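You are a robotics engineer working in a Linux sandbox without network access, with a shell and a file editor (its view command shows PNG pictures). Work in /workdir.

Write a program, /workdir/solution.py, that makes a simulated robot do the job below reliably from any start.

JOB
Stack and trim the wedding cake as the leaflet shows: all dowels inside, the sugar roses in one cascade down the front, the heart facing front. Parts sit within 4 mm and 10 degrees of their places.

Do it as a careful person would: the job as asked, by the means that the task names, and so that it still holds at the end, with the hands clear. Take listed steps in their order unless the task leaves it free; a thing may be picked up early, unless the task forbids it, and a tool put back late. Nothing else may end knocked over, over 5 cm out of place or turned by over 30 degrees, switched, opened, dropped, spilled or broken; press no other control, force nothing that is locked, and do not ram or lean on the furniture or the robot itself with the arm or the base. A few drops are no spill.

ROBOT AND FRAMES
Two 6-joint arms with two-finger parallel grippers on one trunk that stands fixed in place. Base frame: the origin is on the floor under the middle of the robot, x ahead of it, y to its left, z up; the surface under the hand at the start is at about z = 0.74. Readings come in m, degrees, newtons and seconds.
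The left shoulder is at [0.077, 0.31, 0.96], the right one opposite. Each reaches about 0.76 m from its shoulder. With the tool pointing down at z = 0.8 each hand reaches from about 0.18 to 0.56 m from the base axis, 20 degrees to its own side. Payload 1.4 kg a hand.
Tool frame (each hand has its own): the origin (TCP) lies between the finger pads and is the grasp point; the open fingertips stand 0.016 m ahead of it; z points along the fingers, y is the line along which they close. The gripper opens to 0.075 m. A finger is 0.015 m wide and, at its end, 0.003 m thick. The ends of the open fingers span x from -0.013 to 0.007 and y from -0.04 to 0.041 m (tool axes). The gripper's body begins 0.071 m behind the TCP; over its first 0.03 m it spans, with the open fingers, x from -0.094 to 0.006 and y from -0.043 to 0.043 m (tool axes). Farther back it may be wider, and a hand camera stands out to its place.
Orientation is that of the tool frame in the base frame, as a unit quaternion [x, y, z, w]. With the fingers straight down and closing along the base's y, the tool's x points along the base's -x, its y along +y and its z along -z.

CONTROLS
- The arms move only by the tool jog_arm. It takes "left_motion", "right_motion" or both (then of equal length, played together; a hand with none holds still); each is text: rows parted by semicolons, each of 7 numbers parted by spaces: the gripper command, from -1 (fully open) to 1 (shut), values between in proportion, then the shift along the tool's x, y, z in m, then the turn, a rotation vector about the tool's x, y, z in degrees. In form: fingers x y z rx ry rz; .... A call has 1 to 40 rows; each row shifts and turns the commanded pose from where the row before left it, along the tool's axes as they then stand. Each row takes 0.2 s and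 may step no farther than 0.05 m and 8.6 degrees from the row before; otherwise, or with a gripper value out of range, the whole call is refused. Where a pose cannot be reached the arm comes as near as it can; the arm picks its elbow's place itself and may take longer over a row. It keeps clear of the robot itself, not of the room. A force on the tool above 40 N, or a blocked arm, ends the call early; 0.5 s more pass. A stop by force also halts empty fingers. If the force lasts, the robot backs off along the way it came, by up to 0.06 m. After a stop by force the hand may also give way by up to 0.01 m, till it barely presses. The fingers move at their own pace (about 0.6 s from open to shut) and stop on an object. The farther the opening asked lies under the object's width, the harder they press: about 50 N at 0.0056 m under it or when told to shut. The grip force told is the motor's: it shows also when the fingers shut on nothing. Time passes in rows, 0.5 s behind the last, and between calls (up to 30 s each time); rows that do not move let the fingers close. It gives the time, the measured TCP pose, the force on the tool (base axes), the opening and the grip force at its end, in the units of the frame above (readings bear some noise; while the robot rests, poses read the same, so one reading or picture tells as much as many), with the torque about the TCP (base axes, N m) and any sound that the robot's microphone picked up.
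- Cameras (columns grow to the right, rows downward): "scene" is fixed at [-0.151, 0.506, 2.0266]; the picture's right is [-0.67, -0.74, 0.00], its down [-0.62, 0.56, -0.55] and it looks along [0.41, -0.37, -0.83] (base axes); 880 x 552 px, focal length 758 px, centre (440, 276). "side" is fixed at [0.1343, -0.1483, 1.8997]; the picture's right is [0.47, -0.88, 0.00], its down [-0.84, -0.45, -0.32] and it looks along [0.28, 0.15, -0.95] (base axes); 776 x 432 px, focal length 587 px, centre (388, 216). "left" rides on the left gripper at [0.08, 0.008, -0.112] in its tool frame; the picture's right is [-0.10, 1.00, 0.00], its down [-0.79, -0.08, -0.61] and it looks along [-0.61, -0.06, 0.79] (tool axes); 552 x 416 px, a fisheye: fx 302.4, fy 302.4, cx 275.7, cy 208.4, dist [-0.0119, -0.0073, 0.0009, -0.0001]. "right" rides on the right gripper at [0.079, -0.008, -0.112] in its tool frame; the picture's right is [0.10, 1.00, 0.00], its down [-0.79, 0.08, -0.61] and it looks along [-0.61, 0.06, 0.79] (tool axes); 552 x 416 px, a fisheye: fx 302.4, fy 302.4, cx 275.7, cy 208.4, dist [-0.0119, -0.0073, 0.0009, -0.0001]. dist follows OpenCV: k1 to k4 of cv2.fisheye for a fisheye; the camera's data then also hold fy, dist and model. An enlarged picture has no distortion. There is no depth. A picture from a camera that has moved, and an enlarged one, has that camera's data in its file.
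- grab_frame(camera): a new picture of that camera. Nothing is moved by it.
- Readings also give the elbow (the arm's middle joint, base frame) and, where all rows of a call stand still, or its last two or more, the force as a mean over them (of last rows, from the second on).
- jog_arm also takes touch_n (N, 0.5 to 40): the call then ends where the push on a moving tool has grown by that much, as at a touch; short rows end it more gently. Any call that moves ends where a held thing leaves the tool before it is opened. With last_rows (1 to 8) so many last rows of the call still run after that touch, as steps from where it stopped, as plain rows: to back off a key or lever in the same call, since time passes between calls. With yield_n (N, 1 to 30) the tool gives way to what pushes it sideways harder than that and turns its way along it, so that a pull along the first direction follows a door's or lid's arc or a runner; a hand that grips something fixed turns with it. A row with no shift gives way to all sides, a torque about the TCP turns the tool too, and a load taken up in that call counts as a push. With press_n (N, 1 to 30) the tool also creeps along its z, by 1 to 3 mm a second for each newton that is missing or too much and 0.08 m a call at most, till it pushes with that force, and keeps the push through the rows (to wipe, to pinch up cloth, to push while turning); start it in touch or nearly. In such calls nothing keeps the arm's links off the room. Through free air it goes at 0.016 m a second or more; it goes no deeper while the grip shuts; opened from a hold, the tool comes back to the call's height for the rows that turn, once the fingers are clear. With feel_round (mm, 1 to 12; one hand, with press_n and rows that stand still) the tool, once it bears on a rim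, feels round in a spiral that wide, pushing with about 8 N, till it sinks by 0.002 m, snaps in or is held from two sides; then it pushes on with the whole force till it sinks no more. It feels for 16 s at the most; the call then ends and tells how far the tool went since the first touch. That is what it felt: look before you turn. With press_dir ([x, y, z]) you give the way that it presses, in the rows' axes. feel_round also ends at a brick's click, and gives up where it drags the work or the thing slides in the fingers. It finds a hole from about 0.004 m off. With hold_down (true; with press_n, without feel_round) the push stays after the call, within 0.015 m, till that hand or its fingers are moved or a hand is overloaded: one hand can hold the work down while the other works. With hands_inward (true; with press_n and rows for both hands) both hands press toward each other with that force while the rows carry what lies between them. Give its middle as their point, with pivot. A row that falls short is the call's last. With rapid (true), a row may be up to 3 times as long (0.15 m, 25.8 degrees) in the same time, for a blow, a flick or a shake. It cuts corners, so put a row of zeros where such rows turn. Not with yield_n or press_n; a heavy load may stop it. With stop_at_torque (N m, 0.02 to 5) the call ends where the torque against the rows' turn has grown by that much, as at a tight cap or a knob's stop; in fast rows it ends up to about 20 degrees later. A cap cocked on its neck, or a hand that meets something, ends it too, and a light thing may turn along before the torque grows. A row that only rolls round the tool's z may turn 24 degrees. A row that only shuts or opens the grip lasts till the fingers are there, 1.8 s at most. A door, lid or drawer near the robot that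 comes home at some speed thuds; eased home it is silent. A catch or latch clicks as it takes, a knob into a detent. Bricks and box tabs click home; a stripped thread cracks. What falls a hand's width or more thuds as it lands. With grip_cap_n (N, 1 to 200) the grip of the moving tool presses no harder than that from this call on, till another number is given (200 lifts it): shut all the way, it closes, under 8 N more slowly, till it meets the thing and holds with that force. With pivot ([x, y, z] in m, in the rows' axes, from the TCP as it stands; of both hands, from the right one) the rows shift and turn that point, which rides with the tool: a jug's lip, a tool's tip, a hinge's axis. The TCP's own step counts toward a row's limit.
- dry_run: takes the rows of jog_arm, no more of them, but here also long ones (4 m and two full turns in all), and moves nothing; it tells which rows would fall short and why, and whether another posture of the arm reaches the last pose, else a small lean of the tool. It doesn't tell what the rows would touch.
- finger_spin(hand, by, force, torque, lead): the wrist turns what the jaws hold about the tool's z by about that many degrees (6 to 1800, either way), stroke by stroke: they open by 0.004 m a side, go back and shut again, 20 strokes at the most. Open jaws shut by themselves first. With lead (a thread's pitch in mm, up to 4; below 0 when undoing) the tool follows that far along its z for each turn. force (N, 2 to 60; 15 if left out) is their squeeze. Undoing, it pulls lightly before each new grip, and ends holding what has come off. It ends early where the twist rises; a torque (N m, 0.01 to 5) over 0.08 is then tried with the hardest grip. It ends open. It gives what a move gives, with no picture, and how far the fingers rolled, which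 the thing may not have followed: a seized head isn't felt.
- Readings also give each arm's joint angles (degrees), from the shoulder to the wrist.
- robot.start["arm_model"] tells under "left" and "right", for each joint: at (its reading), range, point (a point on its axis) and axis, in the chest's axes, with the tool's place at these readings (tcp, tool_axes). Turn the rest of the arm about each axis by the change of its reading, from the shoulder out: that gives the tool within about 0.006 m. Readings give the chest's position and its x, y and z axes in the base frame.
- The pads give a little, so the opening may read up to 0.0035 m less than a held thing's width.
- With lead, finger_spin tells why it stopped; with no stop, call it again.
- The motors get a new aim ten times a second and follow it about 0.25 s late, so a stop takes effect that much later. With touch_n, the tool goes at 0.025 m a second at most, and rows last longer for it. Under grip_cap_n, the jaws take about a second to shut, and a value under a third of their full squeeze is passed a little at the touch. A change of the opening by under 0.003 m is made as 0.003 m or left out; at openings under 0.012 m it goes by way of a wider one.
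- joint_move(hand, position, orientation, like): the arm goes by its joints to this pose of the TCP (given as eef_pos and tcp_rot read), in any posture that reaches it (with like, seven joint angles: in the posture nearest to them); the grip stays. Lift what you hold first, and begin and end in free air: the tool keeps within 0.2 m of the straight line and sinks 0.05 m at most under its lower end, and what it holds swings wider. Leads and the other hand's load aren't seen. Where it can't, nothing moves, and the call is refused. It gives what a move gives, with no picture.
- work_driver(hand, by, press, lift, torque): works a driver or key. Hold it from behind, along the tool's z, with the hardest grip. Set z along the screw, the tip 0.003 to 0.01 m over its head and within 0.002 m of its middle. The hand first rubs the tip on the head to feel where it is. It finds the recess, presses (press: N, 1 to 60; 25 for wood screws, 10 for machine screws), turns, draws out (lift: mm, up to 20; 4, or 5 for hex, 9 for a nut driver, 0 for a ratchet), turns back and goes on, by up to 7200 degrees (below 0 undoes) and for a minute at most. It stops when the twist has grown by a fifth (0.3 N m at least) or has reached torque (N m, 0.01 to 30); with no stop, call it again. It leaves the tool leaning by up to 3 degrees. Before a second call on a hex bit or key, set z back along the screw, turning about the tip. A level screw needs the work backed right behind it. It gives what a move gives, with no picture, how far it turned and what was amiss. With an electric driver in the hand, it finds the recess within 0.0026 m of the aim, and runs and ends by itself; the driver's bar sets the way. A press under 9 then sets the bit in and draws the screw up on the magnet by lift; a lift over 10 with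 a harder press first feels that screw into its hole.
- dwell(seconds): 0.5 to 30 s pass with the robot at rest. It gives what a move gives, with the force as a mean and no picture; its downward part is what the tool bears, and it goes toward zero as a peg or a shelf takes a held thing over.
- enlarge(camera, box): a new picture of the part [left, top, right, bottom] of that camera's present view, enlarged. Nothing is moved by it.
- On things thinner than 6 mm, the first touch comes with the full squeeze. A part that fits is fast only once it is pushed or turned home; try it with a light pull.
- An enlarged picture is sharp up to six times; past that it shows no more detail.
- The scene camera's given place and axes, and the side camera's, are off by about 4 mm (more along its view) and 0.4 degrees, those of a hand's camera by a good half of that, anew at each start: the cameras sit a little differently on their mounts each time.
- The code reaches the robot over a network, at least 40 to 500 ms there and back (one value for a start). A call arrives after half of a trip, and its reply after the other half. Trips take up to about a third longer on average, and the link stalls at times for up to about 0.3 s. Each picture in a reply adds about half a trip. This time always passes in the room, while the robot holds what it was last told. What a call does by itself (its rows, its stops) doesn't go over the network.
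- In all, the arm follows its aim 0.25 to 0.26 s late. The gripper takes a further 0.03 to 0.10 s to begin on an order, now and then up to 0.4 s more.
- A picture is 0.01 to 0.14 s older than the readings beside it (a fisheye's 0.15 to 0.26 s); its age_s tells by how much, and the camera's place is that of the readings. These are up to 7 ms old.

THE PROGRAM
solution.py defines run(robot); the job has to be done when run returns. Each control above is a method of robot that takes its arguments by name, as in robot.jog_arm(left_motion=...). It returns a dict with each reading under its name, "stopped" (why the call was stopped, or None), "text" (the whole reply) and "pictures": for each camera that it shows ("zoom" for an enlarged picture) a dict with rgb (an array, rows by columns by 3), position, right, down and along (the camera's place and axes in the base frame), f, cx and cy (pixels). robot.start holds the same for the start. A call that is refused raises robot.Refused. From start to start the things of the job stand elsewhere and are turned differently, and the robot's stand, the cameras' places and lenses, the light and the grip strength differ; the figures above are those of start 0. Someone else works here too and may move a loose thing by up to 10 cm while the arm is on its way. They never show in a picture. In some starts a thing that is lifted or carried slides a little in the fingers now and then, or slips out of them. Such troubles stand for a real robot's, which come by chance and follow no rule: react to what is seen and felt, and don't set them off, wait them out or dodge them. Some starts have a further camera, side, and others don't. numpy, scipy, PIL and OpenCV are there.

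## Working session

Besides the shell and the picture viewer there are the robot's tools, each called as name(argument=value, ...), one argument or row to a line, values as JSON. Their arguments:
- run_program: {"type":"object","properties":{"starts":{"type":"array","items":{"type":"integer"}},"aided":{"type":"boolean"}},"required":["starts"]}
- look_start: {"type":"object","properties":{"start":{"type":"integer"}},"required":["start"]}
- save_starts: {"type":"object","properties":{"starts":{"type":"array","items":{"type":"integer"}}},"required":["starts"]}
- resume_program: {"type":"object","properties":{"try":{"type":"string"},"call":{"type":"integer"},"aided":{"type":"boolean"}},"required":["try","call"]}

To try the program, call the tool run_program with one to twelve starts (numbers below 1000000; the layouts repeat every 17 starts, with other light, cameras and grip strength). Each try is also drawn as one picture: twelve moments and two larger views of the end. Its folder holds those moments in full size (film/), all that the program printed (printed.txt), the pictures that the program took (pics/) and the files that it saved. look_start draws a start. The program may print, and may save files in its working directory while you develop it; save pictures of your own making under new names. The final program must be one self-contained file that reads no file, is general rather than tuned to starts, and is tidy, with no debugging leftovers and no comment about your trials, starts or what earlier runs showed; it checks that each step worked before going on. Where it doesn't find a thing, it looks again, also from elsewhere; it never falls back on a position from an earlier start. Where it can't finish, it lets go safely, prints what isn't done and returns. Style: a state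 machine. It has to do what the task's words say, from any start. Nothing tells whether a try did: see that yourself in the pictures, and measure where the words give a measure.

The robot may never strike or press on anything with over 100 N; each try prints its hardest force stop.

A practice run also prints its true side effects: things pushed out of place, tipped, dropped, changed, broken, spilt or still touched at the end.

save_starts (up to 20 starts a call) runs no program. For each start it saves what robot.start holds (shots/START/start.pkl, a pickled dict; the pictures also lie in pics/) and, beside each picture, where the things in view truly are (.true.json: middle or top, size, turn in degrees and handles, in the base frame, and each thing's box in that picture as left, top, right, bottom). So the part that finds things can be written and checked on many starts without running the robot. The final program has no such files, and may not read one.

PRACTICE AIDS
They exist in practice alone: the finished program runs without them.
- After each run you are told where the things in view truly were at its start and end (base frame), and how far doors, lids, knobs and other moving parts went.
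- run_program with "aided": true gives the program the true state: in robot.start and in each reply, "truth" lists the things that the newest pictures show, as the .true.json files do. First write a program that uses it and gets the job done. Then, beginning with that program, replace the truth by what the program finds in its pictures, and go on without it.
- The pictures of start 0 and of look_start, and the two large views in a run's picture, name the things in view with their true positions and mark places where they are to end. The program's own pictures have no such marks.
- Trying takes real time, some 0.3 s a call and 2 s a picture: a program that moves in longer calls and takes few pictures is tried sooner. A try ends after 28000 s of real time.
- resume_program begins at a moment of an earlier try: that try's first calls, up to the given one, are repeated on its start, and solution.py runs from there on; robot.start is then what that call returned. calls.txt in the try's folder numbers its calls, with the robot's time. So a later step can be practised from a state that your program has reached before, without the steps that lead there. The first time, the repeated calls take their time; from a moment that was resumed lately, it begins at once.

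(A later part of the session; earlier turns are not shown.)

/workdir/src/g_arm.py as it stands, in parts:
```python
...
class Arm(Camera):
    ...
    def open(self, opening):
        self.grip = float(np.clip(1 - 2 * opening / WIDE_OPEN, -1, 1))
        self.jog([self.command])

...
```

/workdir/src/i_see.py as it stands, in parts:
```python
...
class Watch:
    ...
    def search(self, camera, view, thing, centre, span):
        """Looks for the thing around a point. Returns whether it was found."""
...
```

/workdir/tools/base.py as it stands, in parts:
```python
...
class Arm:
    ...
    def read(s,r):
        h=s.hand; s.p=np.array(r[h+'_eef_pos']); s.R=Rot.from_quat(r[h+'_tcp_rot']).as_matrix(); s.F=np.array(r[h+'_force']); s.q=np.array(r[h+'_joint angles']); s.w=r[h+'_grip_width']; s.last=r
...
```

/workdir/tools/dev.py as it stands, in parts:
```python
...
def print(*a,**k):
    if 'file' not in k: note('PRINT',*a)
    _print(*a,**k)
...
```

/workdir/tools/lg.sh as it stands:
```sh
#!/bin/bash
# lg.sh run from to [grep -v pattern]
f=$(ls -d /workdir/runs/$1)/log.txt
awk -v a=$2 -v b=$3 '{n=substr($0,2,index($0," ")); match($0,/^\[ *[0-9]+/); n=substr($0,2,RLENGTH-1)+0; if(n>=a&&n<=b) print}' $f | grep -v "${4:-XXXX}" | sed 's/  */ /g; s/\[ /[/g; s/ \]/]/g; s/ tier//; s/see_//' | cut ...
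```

View /workdir/my/m1.png

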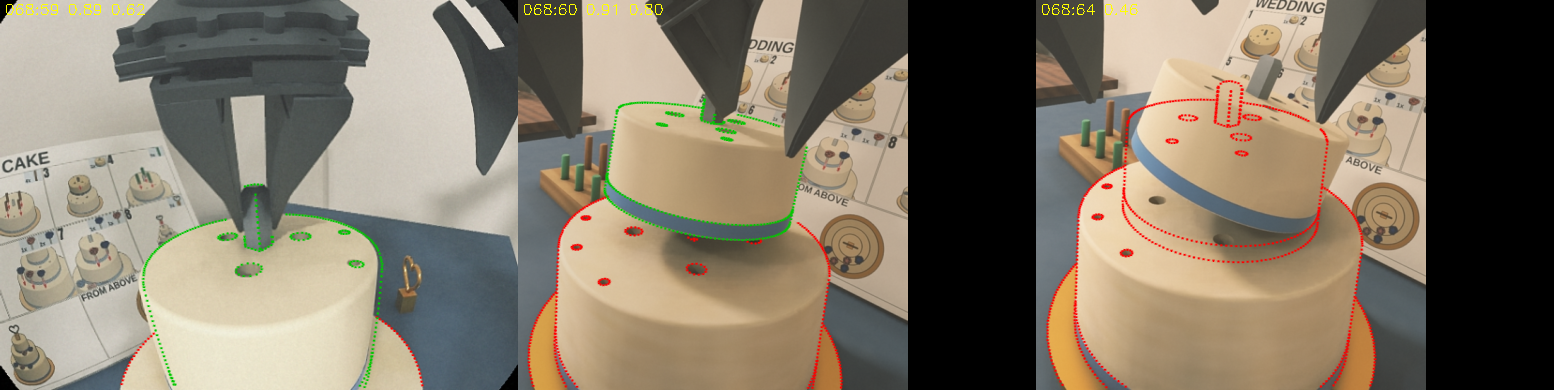

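```bash
cd /workdir; W=170 tools/lg.sh 058_start1068 44 92 "xxxx" | head -120; cat tools/ovm.py
```

```text
[45 79] together q [91 94 97 84] sq [80.2 99.9] off [0.8 -0.9 20.1] lean 36.3 H [-0.1 -0.4 -2.2]
[45 79] miss [-2.2 3.2 9.3] tilt 0.6 yaw -2.6
[45 79] ===== align
[46 83] go left 1 [448.8 -49.4 966.1] [-44.5 36.3] err [-0.2 -0.2 0.] 0.3 w 13.5
[48 83] together q [92 92 97 88] sq [80.2 100.1] off [0.7 -0.8 20.3] lean 36.3 H [0.1 0.1 -0.2]
[48 83] miss [-0.5 -0.1 4.] tilt 0.1 yaw -0.3
[48 83] ===== enter
[49 86] go left 1 [448.9 -49.3 958.3] [-44.8 36.2] err [3.5 -2.9 4.3] 1.1 w 13.5 F [2.8 -3.1 -1.]
[51 86] together q [93 88 98 89] sq [80.3 100.1] off [0.4 -0.6 20.5] lean 39.2 H [-0.1 -0. -0.1]
[51 86] miss [1.6 -1.6 0.] tilt 1.8 yaw 0.1
[52 89] go left 1 [450.4 -50.8 970.4] [-44.8 37.4] err [-0.1 0.5 -3.3] 0.4 w 13.5 F [2.5 -2. -5.1]
[54 89] together q [92 92 98 88] sq [80.3 100.2] off [0.4 -0.6 20.6] lean 38.8 H [0.1 0.1 -0.1]
[54 89] miss [-0.6 0.6 3.8] tilt 1.8 yaw 0.2
[54 89] ===== align
[55 92] go left 1 [450.5 -50.8 966.5] [-44.7 36.9] err [-0.7 0.7 -0.7] 0.1 w 13.5
[57 92] together q [92 91 98 89] sq [80.3 100.2] off [0.4 -0.5 20.7] lean 38.7 H [-0. -0. -0.]
[57 92] miss [-0.4 0.6 3.7] tilt 1.8 yaw 0.2
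[57 92] ===== enter
[58 95] go left 1 [450.3 -50.7 958.6] [-44.8 37.] err [3.5 -2.9 1.8] 1.3 w 13.7 F [-1.6 1.4 -2.6]
[60 95] SEEK [8.9 9.1 6.2 8.] [9.2 9. 6.6 7.7]
[60 95] together q [88 91 61 79] sq [80.5 100.1] off [-0.2 -0.4 20.9] lean 43.5 H [0.4 -0.3 -0.1]
[60 95] miss [-0.3 -1.1 -1.2] tilt 5.3 yaw -0.0
[60 95] ===== release
[63 102] go left 1 [423.8 -24.9 1001.3] [-44.6 40.2] err [2.5 -4.9 2.4] 1.8 w 34.4
[63 102] ===== check
[64 102] heights [1.2 0.3 0.1 0.3 0.7 0.6 0.2 0.1 0.6] best 0.12 at 0.6 yaw -0.4 right
[65 102] heights [1.1 -0.1 -0. 0.1 1. -0.1 -0.1 -0. 1.] best 0.23 at 32.0 yaw 0.4 left
[66 102] heights [1.1 -0.3 -0.1 -0.6 1.2 -0.5 -0.2 -0.4 1.2] best 0.17 at 24.8 yaw -0.0 scene
[67 102] heights [1.9 0.8 0.9 0.9 2. 0.8 0.9 0.8 2.] best 0.20 at 4.2 yaw -0.5 side
[67 102] UNSEEN
[68 117] go right 1 [270. -440. 1040.] [25. 15.] err [0.6 -0.2 0.9] 0.5 w 75.1
[69 122] go left 1 [270. 440. 1040.] [-25. 15.] err [-0.2 1.3 3.] 0.3 w 34.4
[70 122] heights [0.7 -0.4 -0.1 -0.6 0.8 -0.4 -0.2 -0.5 0.7] best 0.12 at 20.8 yaw -0.6 scene
[71 122] heights [1.3 0.3 0.6 0.4 1.4 0.4 0.6 0.3 1.4] best 0.15 at 16.0 yaw -1.4 side
[72 122] heights [0.6 -0.3 -0.2 -0.1 0.8 -0.3 0.1 -0.5 1.] best 0.14 at 29.1 yaw -0.1 left
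[73 122] heights [0.7 0.1 -0.3 -0.3 0.9 0. -0. 0. 0.5] best 0.09 at 4.6 yaw -0.0 right
[73 122] UNSEEN
[73 122] PRINT In step 'check': the medium is not on its place.
[73 122] ===== recover
[74 133] ===== survey
[75 133] search scene medium None q 0.04
[76 133] search side medium None q 0.04
[78 133] search left medium None q 0.09
[82 133] search right medium None q 0.04
[83 145] go left 6 [300. 200. 1080.] [-15. 25.] err [1.1 0. 0.5] 0.3 w 75.1
[87 145] search left medium None q 0.11
[88 145] search scene medium None q 0.11
[89 145] search side medium None q 0.11
[90 155] go left 6 [270. 440. 1040.] [-25. 15.] err [2. 2.3 2.] 1.3 w 75.1
[91 160] go right 6 [300. -200. 1080.] [15. 25.] err [2.3 0.7 -2.6] 0.2 w 75.1
"""ovm.py cols size run:n run:n ... : pictures from several runs with fitted edges"""
import sys,pickle,glob,cv2,numpy as np
sys.path.insert(0,'/workdir/tools'); from mont import mont; from ov import pic_files
ims=[]; S=int(sys.argv[2])
for a in sys.argv[3:]:
    r,ns=a.split(':'); run=glob.glob('/workdir/runs/'+r)[0]; F=pickle.load(open(run+'/fits.pkl','rb')); P=pic_files(run)
    for n in map(int,ns.split(',')):
        if n not in P: print('no picture',a,n); continue
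        im=cv2.imread(P[n]); k=S/max(im.shape[1],im.shape[0]*4/3); im=cv2.resize(im,None,fx=k,fy=k,interpolation=cv2.INTER_AREA if k<1 else cv2.INTER_CUBIC); L=F.get(n,[])
        if any(l[2]>1 for l in L): L=[l for l in L if l[2]>1][:2]
        elif L: L=[max(L,key=lambda x:x[0])]
        for (q,u,_),c in zip(L,[(0,0,255),(0,200,0)]):
            for p in u.astype(float): cv2.circle(im,tuple(np.round(((p+.5)*k-.5)*16).astype(int)),9,c,-1,cv2.LINE_AA,4)
        if P[n].endswith(('left.png','right.png','zoom.png')) and '-' not in sys.argv[1]: im=im[::-1,::-1].copy()
        cv2.putText(im,'%s:%d '%(r[-3:],n)+' '.join('%.2f'%l[0] for l in L),(4,14),0,0.5,(0,255,255),1); ims.append(im)
cv2.imwrite('/workdir/my/m1.png',mont(ims[:16],abs(int(sys.argv[1]))))
```

```bash
cd /workdir; cat > tools/te.py <<'EOF'
"""te.py RUNS... : every entry of a tier"""
import sys,glob,re,numpy as np
rows=[]
for pat in sys.argv[1:]:
  for run in sorted(glob.glob('/workdir/runs/'+pat)):
    try: L=open(run+'/log.txt').read().splitlines()
    except: continue
    kind=None; last=None; lean=None; st=None; pre=None
    for i,l in enumerate(L):
        m=re.search(r'\] plan (\w+ \w+|\w+)',l)
        if m: kind=m.group(1)
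        m=re.search(r'===== (\w+)',l)
        if m:
            if st=='enter' and kind and ('medium' in kind or 'small' in kind) and post is not None:
                print(run[-13:],kind[:3],pre,'|',post,'|',go,'->',m.group(1))
            st=m.group(1)
            if st=='enter': pre=last; post=None; go=''
        m=re.search(r'together q (\[.*?\]).* lean ([\d.-]+)',l)
        if m: lean=float(m.group(2)); q=m.group(1)
        m=re.search(r'go \w+ 1 .* err (\[.*?\]) ([\d.]+) w ([\d.]+)',l)
        if m and st=='enter' and not go: go=m.group(1)+' w'+m.group(3)
        m=re.search(r'\] miss (\[.*?\]) tilt ([\d.]+) yaw ([\d.-]+)',l)
        if m:
            last='%s t%s l%.1f'%(m.group(1),m.group(2),lean)
            if st=='enter' and post is None: post=last
EOF
python tools/te.py '04[5-9]*' '05*' | cut -c1-150 | awk '{print}' > my/te.txt; wc -l my/te.txt; cat my/te.txt | sed 's/_start/:/' | head -130
```

```text
95 my/te.txt
/045:210 med [-0.3 -0.2  4.5] t0.6 l32.4 | [ 0.1  1.2 -1.7] t1.6 l34.3 | [ 1.2 -1.7  2.3] w13.6 -> release
/045:210 sma [ 0.4 -0.4  3.5] t0.5 l32.2 | [ 0.2  0.3 -1.4] t0.7 l32.4 | [0.5 0.8 3.1] w13.6 -> release
/045:211 med [-0.6 -0.3  3.3] t0.8 l25.9 | [-0.3 -0.7 -1.7] t1.5 l26.6 | [ 0.4 -0.3  2.4] w14.0 -> release
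/045:211 sma [-0.   0.2  4.4] t0.4 l36.5 | [-0.2  0.2 -1.7] t0.8 l37.1 | [0.2 0.7 2.5] w13.6 -> release
/045:212 med [-0.3 -1.   3.2] t0.5 l35.1 | [ 0.6  0.  -1.8] t0.9 l35.4 | [-0.4  0.3  1.7] w13.9 -> release
/045:212 sma [-0.5 -0.7  4.6] t0.5 l32.0 | [ 0.3 -0.2 -1.6] t0.8 l32.4 | [ 0.1 -0.   2.3] w13.6 -> release
/045:213 med [ 0.2 -0.4  0.6] t1.3 l34.0 | [ 0.  -0.4 -1.7] t1.6 l34.7 | [ 0.4 -0.8  2.2] w13.8 -> release
/045:213 sma [-1.  -0.6  3.3] t0.6 l39.8 | [ 0.7 -0.4 -2.3] t3.4 l43.3 | [2.3 2.4 1.6] w13.8 -> release
/045:214 med [0.1 0.1 5.1] t0.2 l20.2 | [ 0. -1. -2.] t0.6 l20.9 | [ 0.5 -0.4  2.2] w13.8 -> release
/045:214 sma [-0.7 -0.8  4.8] t0.5 l36.5 | [ 0.2 -0.1 -2.1] t0.6 l36.5 | [0.3 0.3 2.6] w13.5 -> release
/045:215 med [-0.6 -0.3  3.7] t0.4 l30.4 | [ 0.3  0.1 -1.7] t0.9 l31.6 | [0.4 0.4 2. ] w14.0 -> release
/045:215 sma [-0.5  0.5  1.8] t0.3 l31.8 | [ 0.6 -0.5 -1.8] t0.3 l32.4 | [-0.1 -0.2  2.1] w13.7 -> release
/045:216 med [-0.5 -0.2  4.1] t0.4 l27.7 | [ 0.2  0.2 -1.6] t1.0 l28.4 | [0.2 0.  2.3] w13.7 -> release
/045:216 sma [ 0.1 -0.9  3.7] t0.3 l32.1 | [ 0.2 -0.4 -1.7] t0.4 l32.3 | [ 0.  -0.5  2.1] w13.5 -> release
/045:217 med [-0.7 -0.4  4.8] t0.3 l29.1 | [ 0.1 -0.9 -1.6] t1.9 l31.2 | [ 1.7 -0.7  2.5] w13.7 -> release
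/045:217 sma [0.2 0.3 3.4] t0.3 l32.3 | [ 0.  -0.  -2.5] t0.6 l32.9 | [-0.2  0.3  1.3] w13.9 -> release
/045:225 med [-0.5 -0.9  3.7] t1.3 l28.2 | [ 0.   0.6 -1.7] t2.0 l28.8 | [0.5 0.3 1.9] w13.9 -> release
/045:225 sma [ 0.4 -0.5  4.9] t0.1 l32.2 | [ 0.   0.  -1.7] t0.3 l32.4 | [0.3 0.  2.2] w13.4 -> release
/045:235 med [ 0.8 -0.4  5.7] t0.1 l36.0 | [ 1.8 -0.4  0.1] t2.0 l39.0 | [ 3.5 -2.3  5. ] w13.4 -> align
/045:235 med [ 0.3  0.6 -1.1] t1.5 l38.0 | [ 0.2  0.2 -1.8] t2.8 l40.1 | [ 1.3 -1.   2.3] w13.4 -> release
/045:235 sma [ 0.3 -0.6  4.3] t0.2 l32.1 | [ 0.3 -0.1 -1.7] t0.0 l32.1 | [ 0.3 -0.4  2.1] w13.2 -> release
050:1021 med [0.1 0.6 4.5] t0.3 l23.6 | [ 1.5 -0.8  0.1] t0.0 l23.7 | [ 1.2 -0.7  4.1] w13.6 -> align
050:1021 med [ 0.6 -0.7  4.3] t0.4 l23.7 | [-0.3 -0.  -1.4] t1.0 l22.9 | [-0.1 -0.2  2.6] w13.6 -> release
050:1021 sma [ 0.3 -0.3  5.2] t0.3 l27.8 | [ 0.  -0.4 -1.8] t0.8 l27.6 | [ 0.1 -0.   2. ] w13.6 -> release
050:1022 med [ 1.  -0.3  2.7] t0.6 l29.9 | [ 1.2 -0.5 -1.5] t1.0 l30.5 | [0.2 0.2 2.6] w13.2 -> release
050:1022 sma [0.1 0.1 5.6] t1.0 l32.5 | [-0.2  0.7 -1.4] t1.3 l32.4 | [ 0.3 -0.3  2.4] w13.4 -> release
050:1023 med [0.6 0.1 5.4] t0.5 l34.8 | [ 0.3  0.4 -1.8] t1.9 l36.7 | [1.4 0.8 1.8] w14.1 -> release
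050:1023 sma [0.3 0.8 5.8] t0.5 l31.7 | [ 0.7 -0.5 -1.9] t0.8 l33.3 | [1.4 0.7 2.3] w13.9 -> release
050:1024 med [ 0.4 -0.4  5.6] t0.4 l27.0 | [ 0.3  0.2 -2. ] t3.1 l30.2 | [1.8 2.3 2.2] w13.9 -> release
050:1024 sma [ 0.5 -0.3  3.7] t0.4 l31.7 | [ 0.4 -0.3 -1.5] t0.8 l32.8 | [1.2 0.3 2.3] w13.6 -> release
050:1025 med [ 0.3 -0.   5. ] t1.3 l39.2 | [-0.2 -0.4 -1.5] t1.8 l39.7 | [ 0.6 -1.   3.4] w13.7 -> release
050:1025 sma [1.  0.1 5.1] t0.4 l24.1 | [ 0.2  0.  -1.8] t0.4 l25.0 | [-0.1  1.   2.5] w13.6 -> release
050:1026 med [0.3 0.6 0.1] t1.0 l30.6 | [-0.2 -0.2 -1.7] t1.3 l31.0 | [ 0.1 -0.3  2.3] w13.9 -> release
050:1026 sma [-0.8 -0.8  3.5] t0.6 l31.9 | [ 0.4 -0.4 -1.9] t4.3 l36.6 | [3.2 2.9 1.8] w13.7 -> release
050:1027 med [-0.3 -1.2  2.1] t0.8 l27.2 | [ 0.3  0.6 -2. ] t1.3 l28.2 | [ 0.4 -0.8  2. ] w13.9 -> release
050:1027 sma [-1.   0.8  4.2] t0.5 l40.3 | [-0.4  0.3 -1.2] t0.5 l40.7 | [-0.4  0.3  2.9] w13.4 -> release
050:1028 med [-0.5 -0.2  3.5] t0.3 l34.4 | [ 0.3  0.9 -1.9] t2.3 l37.0 | [1.5 1.3 2.3] w14.0 -> release
050:1028 sma [-0.5  0.7  3.3] t1.0 l32.3 | [ 0.4 -0.4 -1.9] t1.4 l32.8 | [ 0.7 -0.2  2.6] w13.8 -> release
050:1029 med [-0.5  0.2  3.3] t1.2 l35.0 | [-0.1 -0.6 -1.8] t3.9 l38.2 | [ 2.1 -2.8  2.1] w13.6 -> release
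050:1029 sma [-0.8 -0.6  3.5] t0.4 l43.9 | [ 0.5 -0.1 -1.8] t1.4 l45.3 | [0.7 1.  2.2] w13.2 -> release
050:1030 med [ 0.8 -0.9  3.7] t0.4 l20.3 | [ 1.4 -1.3  0.3] t0.1 l20.6 | [ 1.  -1.1  5.1] w13.7 -> align
050:1030 med [-0.7  0.2  4.6] t0.2 l20.7 | [-0.5 -0.2 -1.6] t2.0 l23.0 | [ 1.1 -1.5  1.2] w13.8 -> release
050:1030 sma [-0.5 -0.9  3.7] t0.4 l36.2 | [ 2.4  2.3 -0. ] t0.1 l36.6 | [2.  1.7 5. ] w13.5 -> align
050:1030 sma [0.1 0.2 3.8] t1.2 l36.6 | [-0.1 -0.  -1.9] t1.0 l37.0 | [ 0.  -0.2  2.1] w13.5 -> release
050:1031 med [0.  0.3 2.6] t0.6 l39.8 | [ 0.8  1.2 -2.2] t1.2 l41.2 | [ 1.3 -0.2  2.8] w13.8 -> release
050:1031 sma [-0.  -0.8  1.9] t0.4 l32.5 | [1.9 0.3 0.3] t0.8 l32.6 | [1.5 0.3 5. ] w13.4 -> align
050:1031 sma [ 0.5 -0.1  5.5] t0.9 l32.5 | [ 0.4 -0.4 -1.6] t0.5 l33.4 | [0.5 0.3 2.6] w13.4 -> release
050:1032 med [0.8 0.4 5.8] t0.7 l29.8 | [-0.  -0.4 -1.8] t0.7 l30.1 | [-0.  -0.4  3.2] w13.6 -> release
050:1032 sma [-0.6  0.5  3.6] t0.2 l28.4 | [ 0.3 -0.2 -1.9] t0.2 l28.8 | [-0.1 -0.5  2. ] w13.6 -> release
056:1033 med [0.1 0.1 4.5] t0.1 l26.7 | [ 0.9 -0.1 -1.6] t2.0 l29.0 | [1.5 1.2 3. ] w13.4 -> release
056:1033 sma [ 0.6 -0.   4.2] t0.4 l32.2 | [ 0.4 -0.4 -1.9] t1.2 l33.5 | [1.1 0.3 2.8] w13.4 -> release
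056:1034 med [0.1 0.8 5.8] t0.2 l35.9 | [-0.1 -0.8 -1.7] t1.3 l37.2 | [ 1.1 -0.7  2.1] w13.6 -> release
056:1034 sma [ 0.9 -0.4  4. ] t0.3 l44.2 | [-0.2  0.4 -1.1] t0.4 l44.4 | [-0.3  0.6  2.8] w13.3 -> release
056:1035 med [-0.2 -0.6 -1.7] t1.2 l39.2 | [-0.4 -0.5 -1.5] t1.0 l40.7 | [ 1.3 -1.9  2.6] w13.5 -> release
056:1035 sma [-0.3  0.5  2.5] t0.4 l44.0 | [ 0.6  0.6 -2. ] t1.5 l45.6 | [ 1.4 -0.5  2.9] w13.3 -> release
056:1036 med [-0.2  0.4  3.7] t0.7 l31.9 | [-0.4 -1.5 -1.8] t3.8 l35.6 | [ 2.9 -2.9  1.9] w14.0 -> release
056:1036 sma [-0.5 -0.5  3.9] t0.3 l40.4 | [ 0.1  0.  -2. ] t0.6 l41.0 | [0.4 0.6 2.3] w13.7 -> release
056:1037 med [-0.3 -0.8  0.6] t0.2 l30.9 | [-0.2  1.1 -1.7] t1.5 l32.3 | [0.7 1.1 2.2] w13.7 -> release
056:1037 sma [ 0.5 -0.2  3.5] t0.5 l31.6 | [ 1.7  0.5 -0.4] t0.9 l31.9 | [1.6 0.4 3.5] w13.5 -> align
056:1037 sma [0.5 0.3 5.5] t0.7 l32.0 | [ 0.2  0.1 -0.4] t0.7 l32.2 | [0.1 0.5 3.8] w13.5 -> align
056:1037 sma [-0.9 -0.4  4.4] t0.7 l32.6 | [ 1.2  0.6 -0.4] t0.8 l33.0 | [0.7 0.4 3.5] w13.5 -> align
056:1037 sma [0.1 0.2 2.3] t0.9 l33.0 | [-0.6 -0.2 -0.4] t0.9 l33.0 | [-0.7 -0.1  3.4] w13.5 -> align
056:1037 sma [-1.  -0.2  5.5] t0.8 l33.2 | [ 0.6  0.4 -0.4] t1.0 l33.4 | [0.6 1.  4.1] w13.5 -> recover
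056:1037 sma [-0.4 -0.1  3.8] t0.7 l33.4 | [ 1.5 -0.7 -1.2] t0.2 l33.4 | [ 1.4 -0.2  3.3] w13.5 -> release
056:1038 med [0.2 0.4 4.8] t0.4 l24.8 | [ 0.7 -0.5 -0.7] t0.2 l24.9 | [ 0.4 -0.6  3.9] w13.6 -> align
056:1038 med [-0.1  0.7  2.2] t0.4 l23.6 | [ 0.7  0.7 -2. ] t0.5 l23.2 | [-0.3  0.9  2.1] w13.8 -> release
056:1038 sma [-1.  -0.2  5. ] t0.3 l28.0 | [-0.1 -0.4 -1.8] t0.6 l27.8 | [0.3 0.6 2.1] w13.1 -> release
056:1039 med [1.1 0.5 4.2] t0.9 l29.9 | [ 0.4  0.5 -1.7] t1.9 l31.1 | [0.9 0.8 2.6] w13.5 -> release
056:1039 sma [-0.5 -0.2  5.1] t0.2 l32.1 | [ 0.3 -0.3 -1.2] t0.2 l32.1 | [-0.2  0.   3. ] w13.5 -> release
056:1040 med [-0.3 -0.4  3.9] t0.4 l35.0 | [ 0.8 -0.1 -1.2] t2.4 l37.2 | [1.9 0.9 2.3] w13.5 -> release
056:1040 sma [-1.1  0.3  5.3] t0.1 l31.9 | [ 0.4 -0.3 -1.7] t1.5 l33.3 | [0.7 0.9 2.3] w13.7 -> release
056:1041 med [-0.4  0.7  6.2] t0.1 l27.9 | [ 0.9  0.1 -1.9] t0.8 l28.5 | [ 0.5 -0.1  2.2] w13.9 -> release
056:1041 sma [ 0.1 -0.4  3.1] t0.7 l32.2 | [-0.4 -0.7 -0.8] t0.6 l32.2 | [-0.4 -0.9  3.9] w13.4 -> align
056:1041 sma [-0.6 -0.7  4.8] t0.7 l32.2 | [ 0.1 -0.  -1.7] t0.9 l32.6 | [-0.2  1.   3.2] w13.4 -> release
056:1042 med [-0.5  0.5  4.3] t0.7 l42.7 | [ 0.3 -0.2 -1.9] t3.3 l45.9 | [ 1.8 -1.9  2. ] w13.7 -> release
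056:1042 sma [-0.7 -0.5  4.4] t0.3 l28.3 | [ 0.2 -0.1 -1.7] t0.9 l29.4 | [0.8 0.1 2.3] w13.3 -> release
056:1043 med [ 0.1 -0.4  2.4] t0.4 l30.0 | [-0.   0.8 -1.9] t2.0 l32.7 | [ 1.9 -2.   1.9] w13.9 -> release
056:1043 sma [0.2 0.2 3.9] t0.3 l32.4 | [ 0.1  0.  -1.7] t0.1 l32.6 | [ 0.2 -0.5  2.6] w13.7 -> release
056:1044 med [-0.5  0.6  2.1] t0.8 l27.6 | [-0.2 -1.6 -1.7] t1.4 l28.3 | [ 0.2 -0.4  1.1] w13.8 -> release
056:1044 sma [0.5 0.1 3.8] t0.4 l35.8 | [ 0.3 -0.  -0.1] t0.5 l35.9 | [0.4 0.2 4. ] w13.5 -> align
056:1044 sma [ 0.5 -0.6  2.8] t0.5 l35.8 | [ 0.2 -0.1 -2.3] t0.8 l36.5 | [0.7 0.2 1.9] w13.5 -> release
057:1034 sma [ 0.8 -0.1  6.2] t0.4 l32.1 | [ 1.4  0.3 -0.5] t1.6 l34.1 | [1.8 2.  4.1] w12.1 -> align
058:1051 med [ 0.5 -0.8  5.3] t0.4 l35.9 | [ 0.1 -0.  -1.7] t2.1 l38.0 | [ 1.6 -2.1  3.1] w13.4 -> release
058:1051 sma [0.1 0.5 4.7] t0.4 l45.4 | [ 0.2 -0.1 -2.1] t1.2 l46.7 | [1.2 0.1 2.3] w13.4 -> release
058:1068 med [-0.5 -0.1  4. ] t0.1 l36.3 | [ 1.6 -1.6  0. ] t1.8 l39.2 | [ 3.5 -2.9  4.3] w13.5 -> align
058:1068 med [-0.4  0.6  3.7] t1.8 l38.7 | [-0.3 -1.1 -1.2] t5.3 l43.5 | [ 3.5 -2.9  1.8] w13.7 -> release
058:1085 med [0.3 0.3 4.3] t0.2 l36.1 | [ 1.  -0.9 -0.7] t0.1 l36.2 | [ 0.9 -1.1  4. ] w13.7 -> align
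058:1085 med [-0.3  0.1  0.1] t0.3 l36.2 | [-0.   0.1 -1.9] t0.8 l36.9 | [ 0.6 -0.5  1.2] w13.7 -> release
058:1085 sma [-0.8 -0.5  3.7] t0.5 l32.2 | [ 0.2  0.  -1.9] t0.6 l32.3 | [0.2 0.2 3. ] w13.3 -> release
058:1102 med [ 0.1 -0.5  5.5] t0.5 l35.7 | [-0.2 -1.1 -1.7] t3.4 l39.5 | [ 2.2 -2.8  2.8] w13.7 -> release
058:1102 sma [0.7 0.2 1.5] t0.4 l31.0 | [ 0.1 -0.1 -2.1] t0.5 l31.1 | [-0.3 -0.4  1.5] w13.9 -> release
058:1119 med [-0.1  1.1  2.3] t0.2 l36.0 | [ 0.2 -0.3 -1.6] t2.2 l38.7 | [ 1.7 -2.   2.4] w13.5 -> release
058:1119 sma [ 0.1 -0.3  4.2] t0.5 l32.0 | [ 0.4 -0.1 -1.7] t0.1 l32.1 | [ 0.2 -0.2  3. ] w13.5 -> release
058:1136 med [ 0.4 -0.9  2.6] t0.7 l39.6 | [ 0.2 -0.8 -1.8] t3.1 l42.5 | [ 2.8 -1.1  2.2] w13.6 -> release
058:1136 sma [-0.   0.   4.5] t0.3 l35.7 | [ 0.2  0.  -1.8] t0.3 l35.9 | [0.3 0.1 2.7] w13.3 -> release
```

```bash
cd /workdir; cat src/g_arm.py src/h_plan.py
```

```text
# ----------------------------------------------------------------------------------------------
# The arms: kinematics, the shape of the hand, cameras and motion
# ----------------------------------------------------------------------------------------------
SHOULDER_OUT, UPPER_ARM, FOREARM, WRIST = 0.02, 0.26404, 0.25225, 0.0738
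WRIST_TO_TCP = np.array([0.044, 0.0, 0.1664])
JOINT_LOW = np.array([-145, -86, 8, -73, -86, -116])
JOINT_HIGH = np.array([145, 116, 159, 100, 86, 116])
JOINT_GIVE = np.array([0.7, 0.7, 0.7, 3.0, 3.0, 3.0])    # degrees per newton metre
SWING_PLAY = 0.11                                        # degrees by which the first joint follows its motor late
LINK_RADIUS = 0.045
WIDE_OPEN = 0.075


class Trouble(Exception):
    """A step did not work."""


def hand_pose(position, heading, lean):
    """Fingers that point down, leaning forward along the heading, and close along a level line."""
    return upright(position, heading) @ pose(axes=turned([0, 180 - lean, 0]))


def heading_and_lean(tool):
    heading = np.degrees(np.arctan2(-tool[0, 1], tool[1, 1]))
    return heading, np.degrees(np.arctan2(tool[:3, 2] @ polar(1, heading), -tool[2, 2]))


def joints_of(root, tools):
    """Swing, lift, elbow bend, wrist pitch, wrist yaw and roll for one or many tool poses."""
    across, along = tools[..., :3, 0], tools[..., :3, 2]
    wrist = tools[..., :3, 3] - tools[..., :3, :3] @ WRIST_TO_TCP - root
    swing = np.arctan2(wrist[..., 1], wrist[..., 0])
    out = polar(1, np.degrees(swing))
    yaw = np.arcsin((along * np.cross(UP, out)).sum(-1))
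    slope = np.arctan2((along * out).sum(-1), along[..., 2]) % (2 * np.pi)
    level = np.cos(slope)[..., None] * out - np.sin(slope)[..., None] * UP
    roll = np.arctan2((across * np.cross(along, level)).sum(-1), (across * level).sum(-1))
    ahead = length(wrist[..., :2]) - SHOULDER_OUT - WRIST * np.sin(slope)
    above = wrist[..., 2] - WRIST * np.cos(slope)
    stretch = (ahead ** 2 + above ** 2 - UPPER_ARM ** 2 - FOREARM ** 2) / (2 * UPPER_ARM * FOREARM)
    bend = np.arccos(np.clip(stretch, -1, 1))
    lift = np.arctan2(ahead, above) - np.arctan2(FOREARM * np.sin(bend), UPPER_ARM + FOREARM * np.cos(bend))
    return np.degrees(np.stack([swing, lift, bend, slope - lift - bend, yaw, roll], -1))


def links_of(root, joints):
    """The frames at the elbow, at the wrist's two joints and at the TCP."""
    swing, lift, bend, pitch, yaw, roll = joints
    frames = [upright(root, swing) @ pose([SHOULDER_OUT, 0, 0])]
    for angle, link in ((lift, UPPER_ARM), (bend, FOREARM), (pitch, WRIST)):
        frames.append(frames[-1] @ pose(axes=turned([0, angle, 0])) @ pose(link * UP))
    return [*frames[1:], frames[-1] @ pose(axes=turned([-yaw, 0, 0]) @ turned(roll * UP)) @ pose(WRIST_TO_TCP)]


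def tool_of(root, joints):
    return links_of(root, joints)[-1]


def sag(root, joints, weight):
    """The angles by which a weight in the fingers pulls the joints back."""
    heights = np.array([tool_of(root, joints + step)[2, 3] for step in np.degrees(1e-4) * np.eye(6)])
    return JOINT_GIVE * weight * (heights - tool_of(root, joints)[2, 3]) / 1e-4


def between(start, end, shift, turn):
    """Poses from after the start up to the end, no farther apart than the given shift and turn."""
    way, twist = end[:3, 3] - start[:3, 3], turn_of(start[:3, :3].T @ end[:3, :3])
    count = int(max(length(way) / shift, length(twist) / turn)) + 1
    return [pose(start[:3, 3] + share * way, start[:3, :3] @ turned(share * twist))
            for share in np.arange(1, count + 1) / count]


def path_through(poses, shift, turn):
    return [step for start, end in zip(poses, poses[1:]) for step in between(start, end, shift, turn)]


def gripper_model(opening):
    """The gripper as its own camera sees it."""
    tip = [(5.3, 0.2, 16), (5.3, 3.2, 16), (-6.7, 0.2, 16), (-6.7, 2, 16)]
    waist = [(6, 0.2, -10), (6, 7, -10), (-32, 1.5, -10), (-32, 5, -10)]
    root = [(6, 22.7, -48), (6, 1, -62), (6, 26.5, -62), (-90, 8, -62), (-90, 9, -62)]
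    fingers = [Solid((MM * np.array(piece) + [0, opening / 2, 0]) * [1, side, 1])
               for side in (-1, 1) for piece in (tip + waist, waist + root)]
    return Model([*fingers, Solid(boxed([(110, 110, -62), (110, 110, -100)]) - [0.044, 0, 0], 0)])


def gripper_balls(opening):
    """Balls (x, y, z, radius) that stand for the fingers, the gripper's body, its camera and the wrist."""
    sections = ((16, 6, -6, 3), (5, 6, -16, 5), (-8, 6, -27, 7), (-22, 6, -40, 12),
                (-36, 6, -53, 18), (-48, 6, -68, 24), (-58, 6, -93, 27))
    finger = MM * np.array([(x, y, z, 0) for z, near, far, thick in sections
                            for x, y in ((near, 0), (near, thick), (far, 0), (far, 2 + thick / 3))])
    body = [(x, y, -80, 18) for x in (-78, -44, -10) for y in (-32, 0, 32)]
    camera = [(82, 0, -114, 28), (50, 0, -122, 15), (20, 0, -128, 15)]
    wrist = [(-44, 0, -120, 42), (-44, 0, -170, 48), (-44, 0, -220, 52)]
    fingers = [(finger + [0, opening / 2, 0, 0]) * [1, side, 1, 1] for side in (-1, 1)]
    return np.vstack([*fingers, MM * np.array(body + camera + wrist)])


def link_balls(root, tools):
    """For each tool pose, the middles of balls that stand for the wrist's jutting motor and for the forearm."""
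    swing, lift, bend, pitch = np.moveaxis(joints_of(root, tools)[..., :4], -1, 0)

    def way(slope):
        return polar(np.sin(np.radians(slope)), swing, np.cos(np.radians(slope)))

    wrist = tools[..., :3, 3] - tools[..., :3, :3] @ WRIST_TO_TCP
    forearm = [wrist - WRIST * way(lift + bend + pitch) - back * way(lift + bend) for back in (0, 0.06, 0.12)]
    return np.stack([wrist + 0.066 * way(lift + bend + pitch - 90), *forearm], -2)


class Camera:
    """A camera that is fixed in the room."""

    pose = np.eye(4)
    slack = (0.004, 0.5)

    def __init__(self, robot, name):
        self.robot, self.name = robot, name
        self.lens = View(robot.start["pictures"][name])

    def look(self, at=None, radius=None):
        """A new picture, enlarged around a point if one is given."""
        if at is None:
            view = View(self.robot.grab_frame(camera=self.name)["pictures"][self.name])
        else:
            local, size = carry(inverse(self.pose), at), self.lens.size
            half = np.clip(self.lens.f * radius / length(local - self.lens.eye), 40, size.min() / 2 - 1)
            middle = np.clip(self.lens.project(local), half, size - half)
            box = [int(edge) for edge in (*(middle - half), *(middle + half))]
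            view = View(self.robot.enlarge(camera=self.name, box=box)["pictures"]["zoom"])
        view.eye, view.axes = self.lens.eye, self.lens.axes
        return view.moved(self.pose)


class Arm(Camera):
    """An arm with its gripper and camera.

    The readings are off by some degrees and millimetres. What the camera tells about that is kept
    as a correction, so that `pose` and all goals are true poses in the base frame.
    """

    slack = (0.015, 3.0)

    def __init__(self, robot, name):
        super().__init__(robot, name)
        self.root = np.add(robot.start["chest position"], [*robot.start["arm_model"][name]["point"][0][:2], 0])
        self.shift, self.twist = np.zeros(3), np.eye(3)
        self.parts, self.grip, self.load = [], -1.0, 0.0
        self.swing = None
        self.lead = np.outer([-1, 1], [0.3, 1.0, 0.6, 0.5, 0.42, 0.3])
        self.take(robot.start)
        self.command = self.motors
        self.lens = self.lens.moved(inverse(self.reading))

    def take(self, reply):
        axes = Rotation.from_quat(reply[self.name + "_tcp_rot"]).as_matrix()
        self.motors = pose(reply[self.name + "_eef_pos"], axes)
        swing = joints_of(self.root, self.motors)[0]
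        self.swing = swing if self.swing is None else swing + np.clip(self.swing - swing, -SWING_PLAY, SWING_PLAY)
        self.reading = upright(self.root, self.swing - swing) @ pose(-self.root) @ self.motors
        self.opening, self.squeeze = reply[self.name + "_grip_width"], reply[self.name + "_finger_force"]

    @property
    def pose(self):
        return pose(self.reading[:3, 3] + self.shift, self.reading[:3, :3] @ self.twist)

    def as_read(self, tool):
        return pose(tool[:3, 3] - self.shift, tool[:3, :3] @ self.twist.T)

    def correct(self, matrix):
        true = matrix @ self.pose
        self.shift, self.twist = true[:3, 3] - self.reading[:3, 3], self.reading[:3, :3].T @ true[:3, :3]

    def calibrate(self):
        """Finds the camera's true place on the hand from the fingers in its picture."""
        view = self.look().moved(inverse(self.pose))
        fingers, quality = fit(view, gripper_model(self.opening), np.eye(4), (0.002,) * 3 + (0.25,) * 3, 0.006)
        if quality > 0.45:
            self.lens = self.lens.moved(inverse(fingers))

    def gripper(self):
        return gripper_model(self.opening).moved(self.pose)

    def balls(self):
        """The hand and what it holds, in the tool's frame."""
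        corners = [point for part in self.parts for solid in part.whole().moved(part.offset).solids
                   for point in solid.points[::1 + len(solid.points) // 24]]
        return np.vstack([gripper_balls(self.opening), *([*corner, 0] for corner in corners)])

    def bulk(self, tool=None):
        """The room that the hand and the forearm take up."""
        tool = self.pose if tool is None else tool
        around, balls = unit(np.array(list(itertools.product((-1, 0, 1), repeat=3)))), gripper_balls(self.opening)
        forearm = [frame[:3, 3] + 0.04 * around for frame in links_of(self.root, joints_of(self.root, tool))[:2]]
        return Model([Solid(carry(tool, balls[:, None, :3] + balls[:, None, 3:] * around)), Solid(forearm)])

    def rows(self, commands):
        """The text of a motion from the present commanded pose through these."""
        changes = [inverse(before) @ after for before, after in zip([self.command, *commands], commands)]
        rows = [(self.grip, *change[:3, 3], *turn_of(change[:3, :3])) for change in changes]
        return {self.name + "_motion": "; ".join(" ".join(f"{value:.6f}" for value in row) for row in rows)}

    def can_go(self, *goals):
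        """Asks the robot whether the arm would get through the goals without meeting the trunk or the other arm."""
        return "fall short" not in self.robot.dry_run(**self.rows([self.as_read(goal) for goal in goals]))["text"]

    def jog(self, commands, **options):
        """Sends the commanded poses as rows. Returns why the call was stopped, if it was."""
        steps = path_through([self.command, *commands], 0.048, 8.3)
        for first in range(0, len(steps), 40):
            reply = self.robot.jog_arm(**self.rows(steps[first:first + 40]), **options)
            self.take(reply)
            if reply["stopped"] or "commanded pose is now" in reply["text"] or "out of reach" in reply["text"]:
                self.command = self.motors
                return reply["stopped"] or "fell short"
            self.command = steps[first:first + 40][-1]
        return None

    def go(self, *goals, pace=0.03, free=True):
        """Moves in straight lines through the goals, by at most `pace` metres a row.

        Each joint trails its command by an angle that depends on the load and on the way it turns. The
        commands lead by that angle, which is learnt from the moves that end in free air.
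        """
        path = path_through([self.reading, *map(self.as_read, goals)], pace, 200 * pace)
        angles = joints_of(self.root, np.array([self.reading, *path]))
        lead, anchor, way, commands = self.trail(), angles[0], np.zeros(6, int), []
        for before, after in zip(angles, angles[1:]):
            turning = abs(after - anchor) > 0.05
            way, anchor = np.where(turning, np.sign(after - anchor), way).astype(int), np.where(turning, after, anchor)
            lead = np.where(turning, self.lead[(way + 1) // 2, range(6)], np.clip(lead, *self.lead))
            for joints in [after] if commands else [before, after]:
                commands.append(joints + lead + sag(self.root, joints, self.load))
        commands += commands[-1:] * (4 if pace > 0.012 else 2)    # so that even the next picture shows the arm at rest
        stopped = self.jog([tool_of(self.root, np.clip(joints, JOINT_LOW, JOINT_HIGH)) for joints in commands])
        if free and not stopped:
            self.learn(way, abs(angles[-1] - angles[0]).max() > 4)
        return stopped

    def trail(self):
        now = joints_of(self.root, self.reading)
        return joints_of(self.root, self.command) - now - sag(self.root, now, self.load)

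    def learn(self, way, far):
        trail = self.trail()
        for joint in np.flatnonzero(way):
            side = (way[joint] + 1) // 2
            error = trail[joint] - self.lead[side, joint]
            self.lead[side, joint] += 0.7 * error
            self.lead[1 - side, joint] += 0.4 * error * far
            play = np.clip(self.lead[1, joint] - self.lead[0, joint], 0.3, 3.5)
            self.lead[1 - side, joint] = self.lead[side, joint] - way[joint] * play

    def open(self, opening):
        self.grip = float(np.clip(1 - 2 * opening / WIDE_OPEN, -1, 1))
        self.jog([self.command])

    def close(self, force):
        self.grip = 1.0
        self.jog([self.command], grip_cap_n=force)

    def hold(self, part, offset):
        """Notes that the fingers have taken the part."""
        part.put(offset, self)
        gripped = abs(polar(1, [45, 135]) @ offset[1, :3]) > 0.7
        part.reshape(np.where(gripped, self.opening / PEG_DIAGONAL, part.scales))
        self.load = part.weight

    def release(self, offset, carrier=None):
        """Notes that the part has left the fingers, and where it is now (None: unknown)."""
        part, self.load = self.parts[0], 0.0
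        part.reshape(np.where(part.scales < 0.9, np.minimum(part.scales + SPRINGS_BACK, 1), part.scales))
        part.put(offset, carrier)

    def wait(self, seconds):
        self.take(self.robot.dwell(seconds=seconds))


# ----------------------------------------------------------------------------------------------
# Planning: how to hold a part, and which way to go
# ----------------------------------------------------------------------------------------------
def gaps(arm, obstacles, tools, balls, far=0.1):
    """For each tool pose, the least distance of the hand's balls and the arm's links from obstacles and table."""
    hand = np.einsum("...ij,nj->...ni", tools[..., :3, :3], balls[:, :3]) + tools[..., None, :3, 3]
    links = link_balls(arm.root, tools)
    centres, radii = np.concatenate([hand, links], -2), np.append(balls[:, 3], [LINK_RADIUS] * links.shape[-2])
    return (np.minimum(obstacles.clearance(centres, far), centres[..., 2] - TABLE) - radii).min(-1)


def eyes_of(arm, tools):
    return tools[..., :3, :3] @ arm.lens.eye + tools[..., :3, 3]


def strain(arm, tools):
    """A cost for each tool pose that grows as the joints near their limits, or the arm its full stretch."""
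    joints = joints_of(arm.root, tools)
    room = np.minimum(np.minimum(joints - JOINT_LOW, JOINT_HIGH - joints).min(-1), 1 + joints[..., 2] ** 2 / 130)
    return np.where(room > 3, 4 * ramp(room, 28, 0) ** 2 + (abs(joints[..., 5]) / 100) ** 2, np.inf)


def pose_costs(arm, obstacles, tools, opening):
    """Strain and nearness to the obstacles, for tool poses whose last axis runs along one short move."""
    cost = strain(arm, tools).max(-1)
    possible = np.isfinite(cost)
    gap = gaps(arm, obstacles, tools[possible], gripper_balls(opening)).min(-1, initial=1)
    cost[possible] += np.where(gap > 0.002, 4 * ramp(gap, 0.016, 0) ** 2, np.inf)
    return cost


def shade(obstacles, point, eyes):
    """From 0 to 1: how much the obstacles stand between each eye and a point on a surface."""
    sight = point + unit(eyes - point)[..., None, :] * np.arange(0.024, 0.14, 0.005)[:, None]
    return ramp(obstacles.clearance(sight).min(-1), 0.005, 0)


Plan = namedtuple("Plan", "cost arm part hold slot grasp spin")


def placing_costs(world, arm, part, hold, slot, grasps):
    """For each of the tool's poses relative to the part, the cost of setting the part into the slot."""
    obstacles, heights = world.obstacles(part), (slot.let_go, slot.depth, slot.depth + 0.01)
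    tools = np.stack([raised(slot.pose @ grasps, height) for height in heights], -3)
    cost = pose_costs(arm, obstacles, tools, hold.width + 0.01)
    if slot.is_hole:
        cost += 3 * shade(obstacles, slot.mouth, eyes_of(arm, tools[..., 1, :, :]))
    return cost + world.whim(cost.shape)


def plan_spin(world, arm, part, hold, slot, spin):
    """For a part that is already held, the turn about its own axis with which it lands best."""
    spins = spin + np.arange(0, 360, part.period)
    grasps = np.array([yawed(spin) @ inverse(part.offset) for spin in spins])
    return spins[placing_costs(world, arm, part, hold, slot, grasps).argmin()]


def plan_move(world, arm, part, hold, slot):
    """The best grasp of this kind for this arm, and the turn about its own axis with which the part lands."""
    headings, leans = np.array(hold.headings), np.array(hold.leans)
    grasps = np.array([[hand_pose(polar(-hold.short, heading, hold.height), heading, lean) for heading in headings]
                       for lean in leans])
    tools = np.stack([raised(part.pose @ grasps, height) for height in (0, 0.03)], -3)
    pick = pose_costs(arm, world.obstacles(part), tools, hold.opening) + world.whim(grasps.shape[:2]) + hold.cost
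    place = placing_costs(world, arm, part, hold, slot, grasps) + ((leans[:, None] - hold.lean) / 18) ** 2
    if slot.host is not None:
        place += 8 * ramp(leans, 52, 68)[:, None]    # the hand's camera would not see the cake
    spins = headings - headings[:, None]
    total = np.where(spins % part.period == 0, pick[:, :, None] + place[:, None], np.inf)
    lean, start, end = np.unravel_index(total.argmin(), total.shape)
    return Plan(total.min(), arm, part, hold, slot, grasps[lean, start], spins[start, end])


def best_move(world, arms, parts, slot):
    plans = [plan_move(world, arm, part, hold, slot) for arm in arms for part in parts
             for hold in part.holds + part.stop_holds * (slot.host is None)]
    return min(plans, key=lambda plan: plan.cost)


def free_spots(world, part):
    """Poses on the table for the part, standing or lying as it does now, place by place, the nearest first."""
    fall = part.fall_at(part.pose)
    room = (part.height if tilt_of(fall) else max(part.radius, 0.015)) + 0.045
    grid = np.array([(x, y, TABLE + 0.015) for x in np.arange(0.26, 0.69, 0.07) for y in np.arange(-0.42, 0.43, 0.07)])
    spots = sorted(grid[world.obstacles(part).clearance(grid, 0.2) > room], key=lambda spot: length(spot - part.place))
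    if part.carrier is None and not tilt_of(fall):
        spots.insert(0, part.place)
    for x, y, _ in spots:
        yield [Slot(part.name, None, pose([x, y, TABLE + part.rise]) @ stance) for stance in part.stances(fall)]


def plan_detour(world, arms, part, slot, stops, limit):
    """The first leg of a way by a stop from which the part can be taken up better, or None.

    stops: groups of slots, the most welcome first. The search ends when a way costs less than half the limit.
    """
    home, best = (part.offset, part.carrier), None
    for extra, group in enumerate(stops):
        for stop in group:
            part.put(stop.seat, stop.host)
            onward = best_move(world, arms, [part], slot).cost + 0.12 * extra
            part.put(*home)
            if onward < limit:
                first = best_move(world, arms, [part], stop)
                if onward + first.cost < limit:
                    best, limit = first, onward + first.cost
        if best is not None and limit < 1 + 0.2 * extra:
            break
    return best


def plan_posts(world, arm, slot, holder, tool):
    """Poses, the best first, from which this arm's camera sees the slot from the side while the other hand is there."""
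    options = [(heading, distance, *slant) for heading in ANY_HEADING for distance in (0.24, 0.27, 0.3, 0.33, 0.36, 0.4)
               for slant in ((35, 32), (45, 23), (52, 20))]
    headings, distances, leans, slopes = np.array(options).T
    eyes = slot.mouth + polar(-distances, headings, distances * np.tan(np.radians(slopes)))
    tools = np.array([hand_pose(*aim) for aim in zip(eyes, headings, leans)]) @ pose(-arm.lens.eye)
    heading, obstacles, balls = heading_and_lean(tool)[0], world.obstacles(), gripper_balls(WIDE_OPEN)
    aside = wrap(heading - headings) * np.sign(arm.root[1])
    cost = ((aside - 85) / 25) ** 2 + 8 * abs(distances - 0.3) + ((leans - 43) / 12) ** 2
    cost += strain(arm, tools) + world.whim(len(tools))
    tools, eyes, cost = (values[cost < 15] for values in (tools, eyes, cost))
    hand = holder.bulk() + holder.bulk(tool) + holder.bulk(pose(polar(-0.05, heading, 0.04)) @ tool)
    cost += 8 * shade(obstacles, slot.mouth + 0.002 * UP, eyes)
    cost += 20 * ramp(gaps(arm, obstacles, tools, balls), 0.045, 0.01)
    cost += 8 * ramp(gaps(arm, hand, tools, balls, 0.14), 0.07, 0.0)
    note('post', np.sort(cost)[:4], np.array(heading_and_lean(tools[cost.argmin()])))
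    return tools[np.argsort(cost)[:15]]


def within_reach(arm, tool):
    """The tool pose, drawn in toward the shoulder as far as the arm needs."""
    inward = unit((arm.root - tool[:3, 3]) * [1, 1, 0])
    options = np.array([pose(distance * inward) @ tool for distance in np.arange(0, 0.25, 0.01)])
    return options[np.argmax(joints_of(arm.root, options)[:, 2] > 38)]


def plan_standoff(arm, goal, obstacles, target):
    """A pose near the goal with the target in view, and room for the error of an arm that has not yet looked there."""
    shifts = np.array([polar(aside, heading, up) for aside in (0, 0.02, 0.04, 0.07)
                       for heading in range(0, 360, 45) for up in (0, 0.02, 0.04)])
    tools = np.array([pose(shift) @ goal for shift in shifts])
    off_centre = np.degrees(np.arccos(unit(target - eyes_of(arm, tools)) @ goal[:3, :3] @ arm.lens.axes[2]))
    cost = np.minimum(strain(arm, tools), 20) / 2 + 25 * length(shifts) + 6 * ramp(off_centre, 29, 44)
    return tools[np.argmin(cost + 10 * ramp(gaps(arm, obstacles, tools, arm.balls()), 0.026, 0))]


def plan_retreat(arm, obstacles):
    """A short straight way out from between the things, within the plane of the fingers."""
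    heading = heading_and_lean(arm.pose)[0]
    ways = [(polar(-np.cos(slope), heading, np.sin(slope)), lean)
            for lean in (0, 10, -10) for slope in np.radians([60, 90, 35, 10])]
    tools = np.array([[pose(0.06 * share * way) @ arm.pose @ pose(axes=turned([0, -share * lean, 0]))
                       for share in (1 / 3, 2 / 3, 1)] for way, lean in ways])
    cost = np.minimum(strain(arm, tools[:, -1]), 20) + [abs(lean) / 10 for _, lean in ways]
    return tools[np.argmin(cost + 5 * ramp(gaps(arm, obstacles, tools, arm.balls()), 0.02, -0.005).sum(1)), -1]


def plan_route(arm, goal, obstacles, lowest=0.0):
    """Via poses that bring the hand and what it holds to the goal with the most room for the least detour."""
    start, balls = arm.pose, arm.balls()
    ends = gaps(arm, obstacles, np.array([start, goal]), balls)
    angles = np.array([heading_and_lean(start), heading_and_lean(goal)])
    routes = [[goal]] if abs(angles[1, 0] - angles[0, 0]) < 90 and not lowest else []
    for height in max(start[2, 3], goal[2, 3], lowest) + np.array([0, 0.03, 0.06, 0.1, 0.14, 0.19, 0.25]):
        for bulge in (0, 0.08):
            vias = []
            for share in np.linspace(0, 1, 5):
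                place = start[:3, 3] + share * (goal[:3, 3] - start[:3, 3])
                place = [place[0] - bulge * (0 < share < 1), place[1], height]
                vias.append(within_reach(arm, hand_pose(place, *(angles[0] + share * (angles[1] - angles[0])))))
            routes.append([*vias, goal])

    def cost(route):
        path = np.array(path_through([start, *route], 0.015, 5))
        away = [length(path[:, :3, 3] - end[:3, 3]) for end in (start, goal)]
        wanted = np.minimum(0.04, np.minimum(ends[0] + 0.4 * away[0], ends[1] + 0.4 * away[1]) - 0.002)
        joints = joints_of(arm.root, path)
        beyond = np.maximum(JOINT_LOW + 3 - joints, joints - JOINT_HIGH + 3).clip(0).max()
        lack = (wanted - gaps(arm, obstacles, path, balls)).clip(0).max()
        return 60 * lack + 0.1 * beyond + length(np.diff(path[:, :3, 3], axis=0)).sum()

    return min(routes, key=cost)
```

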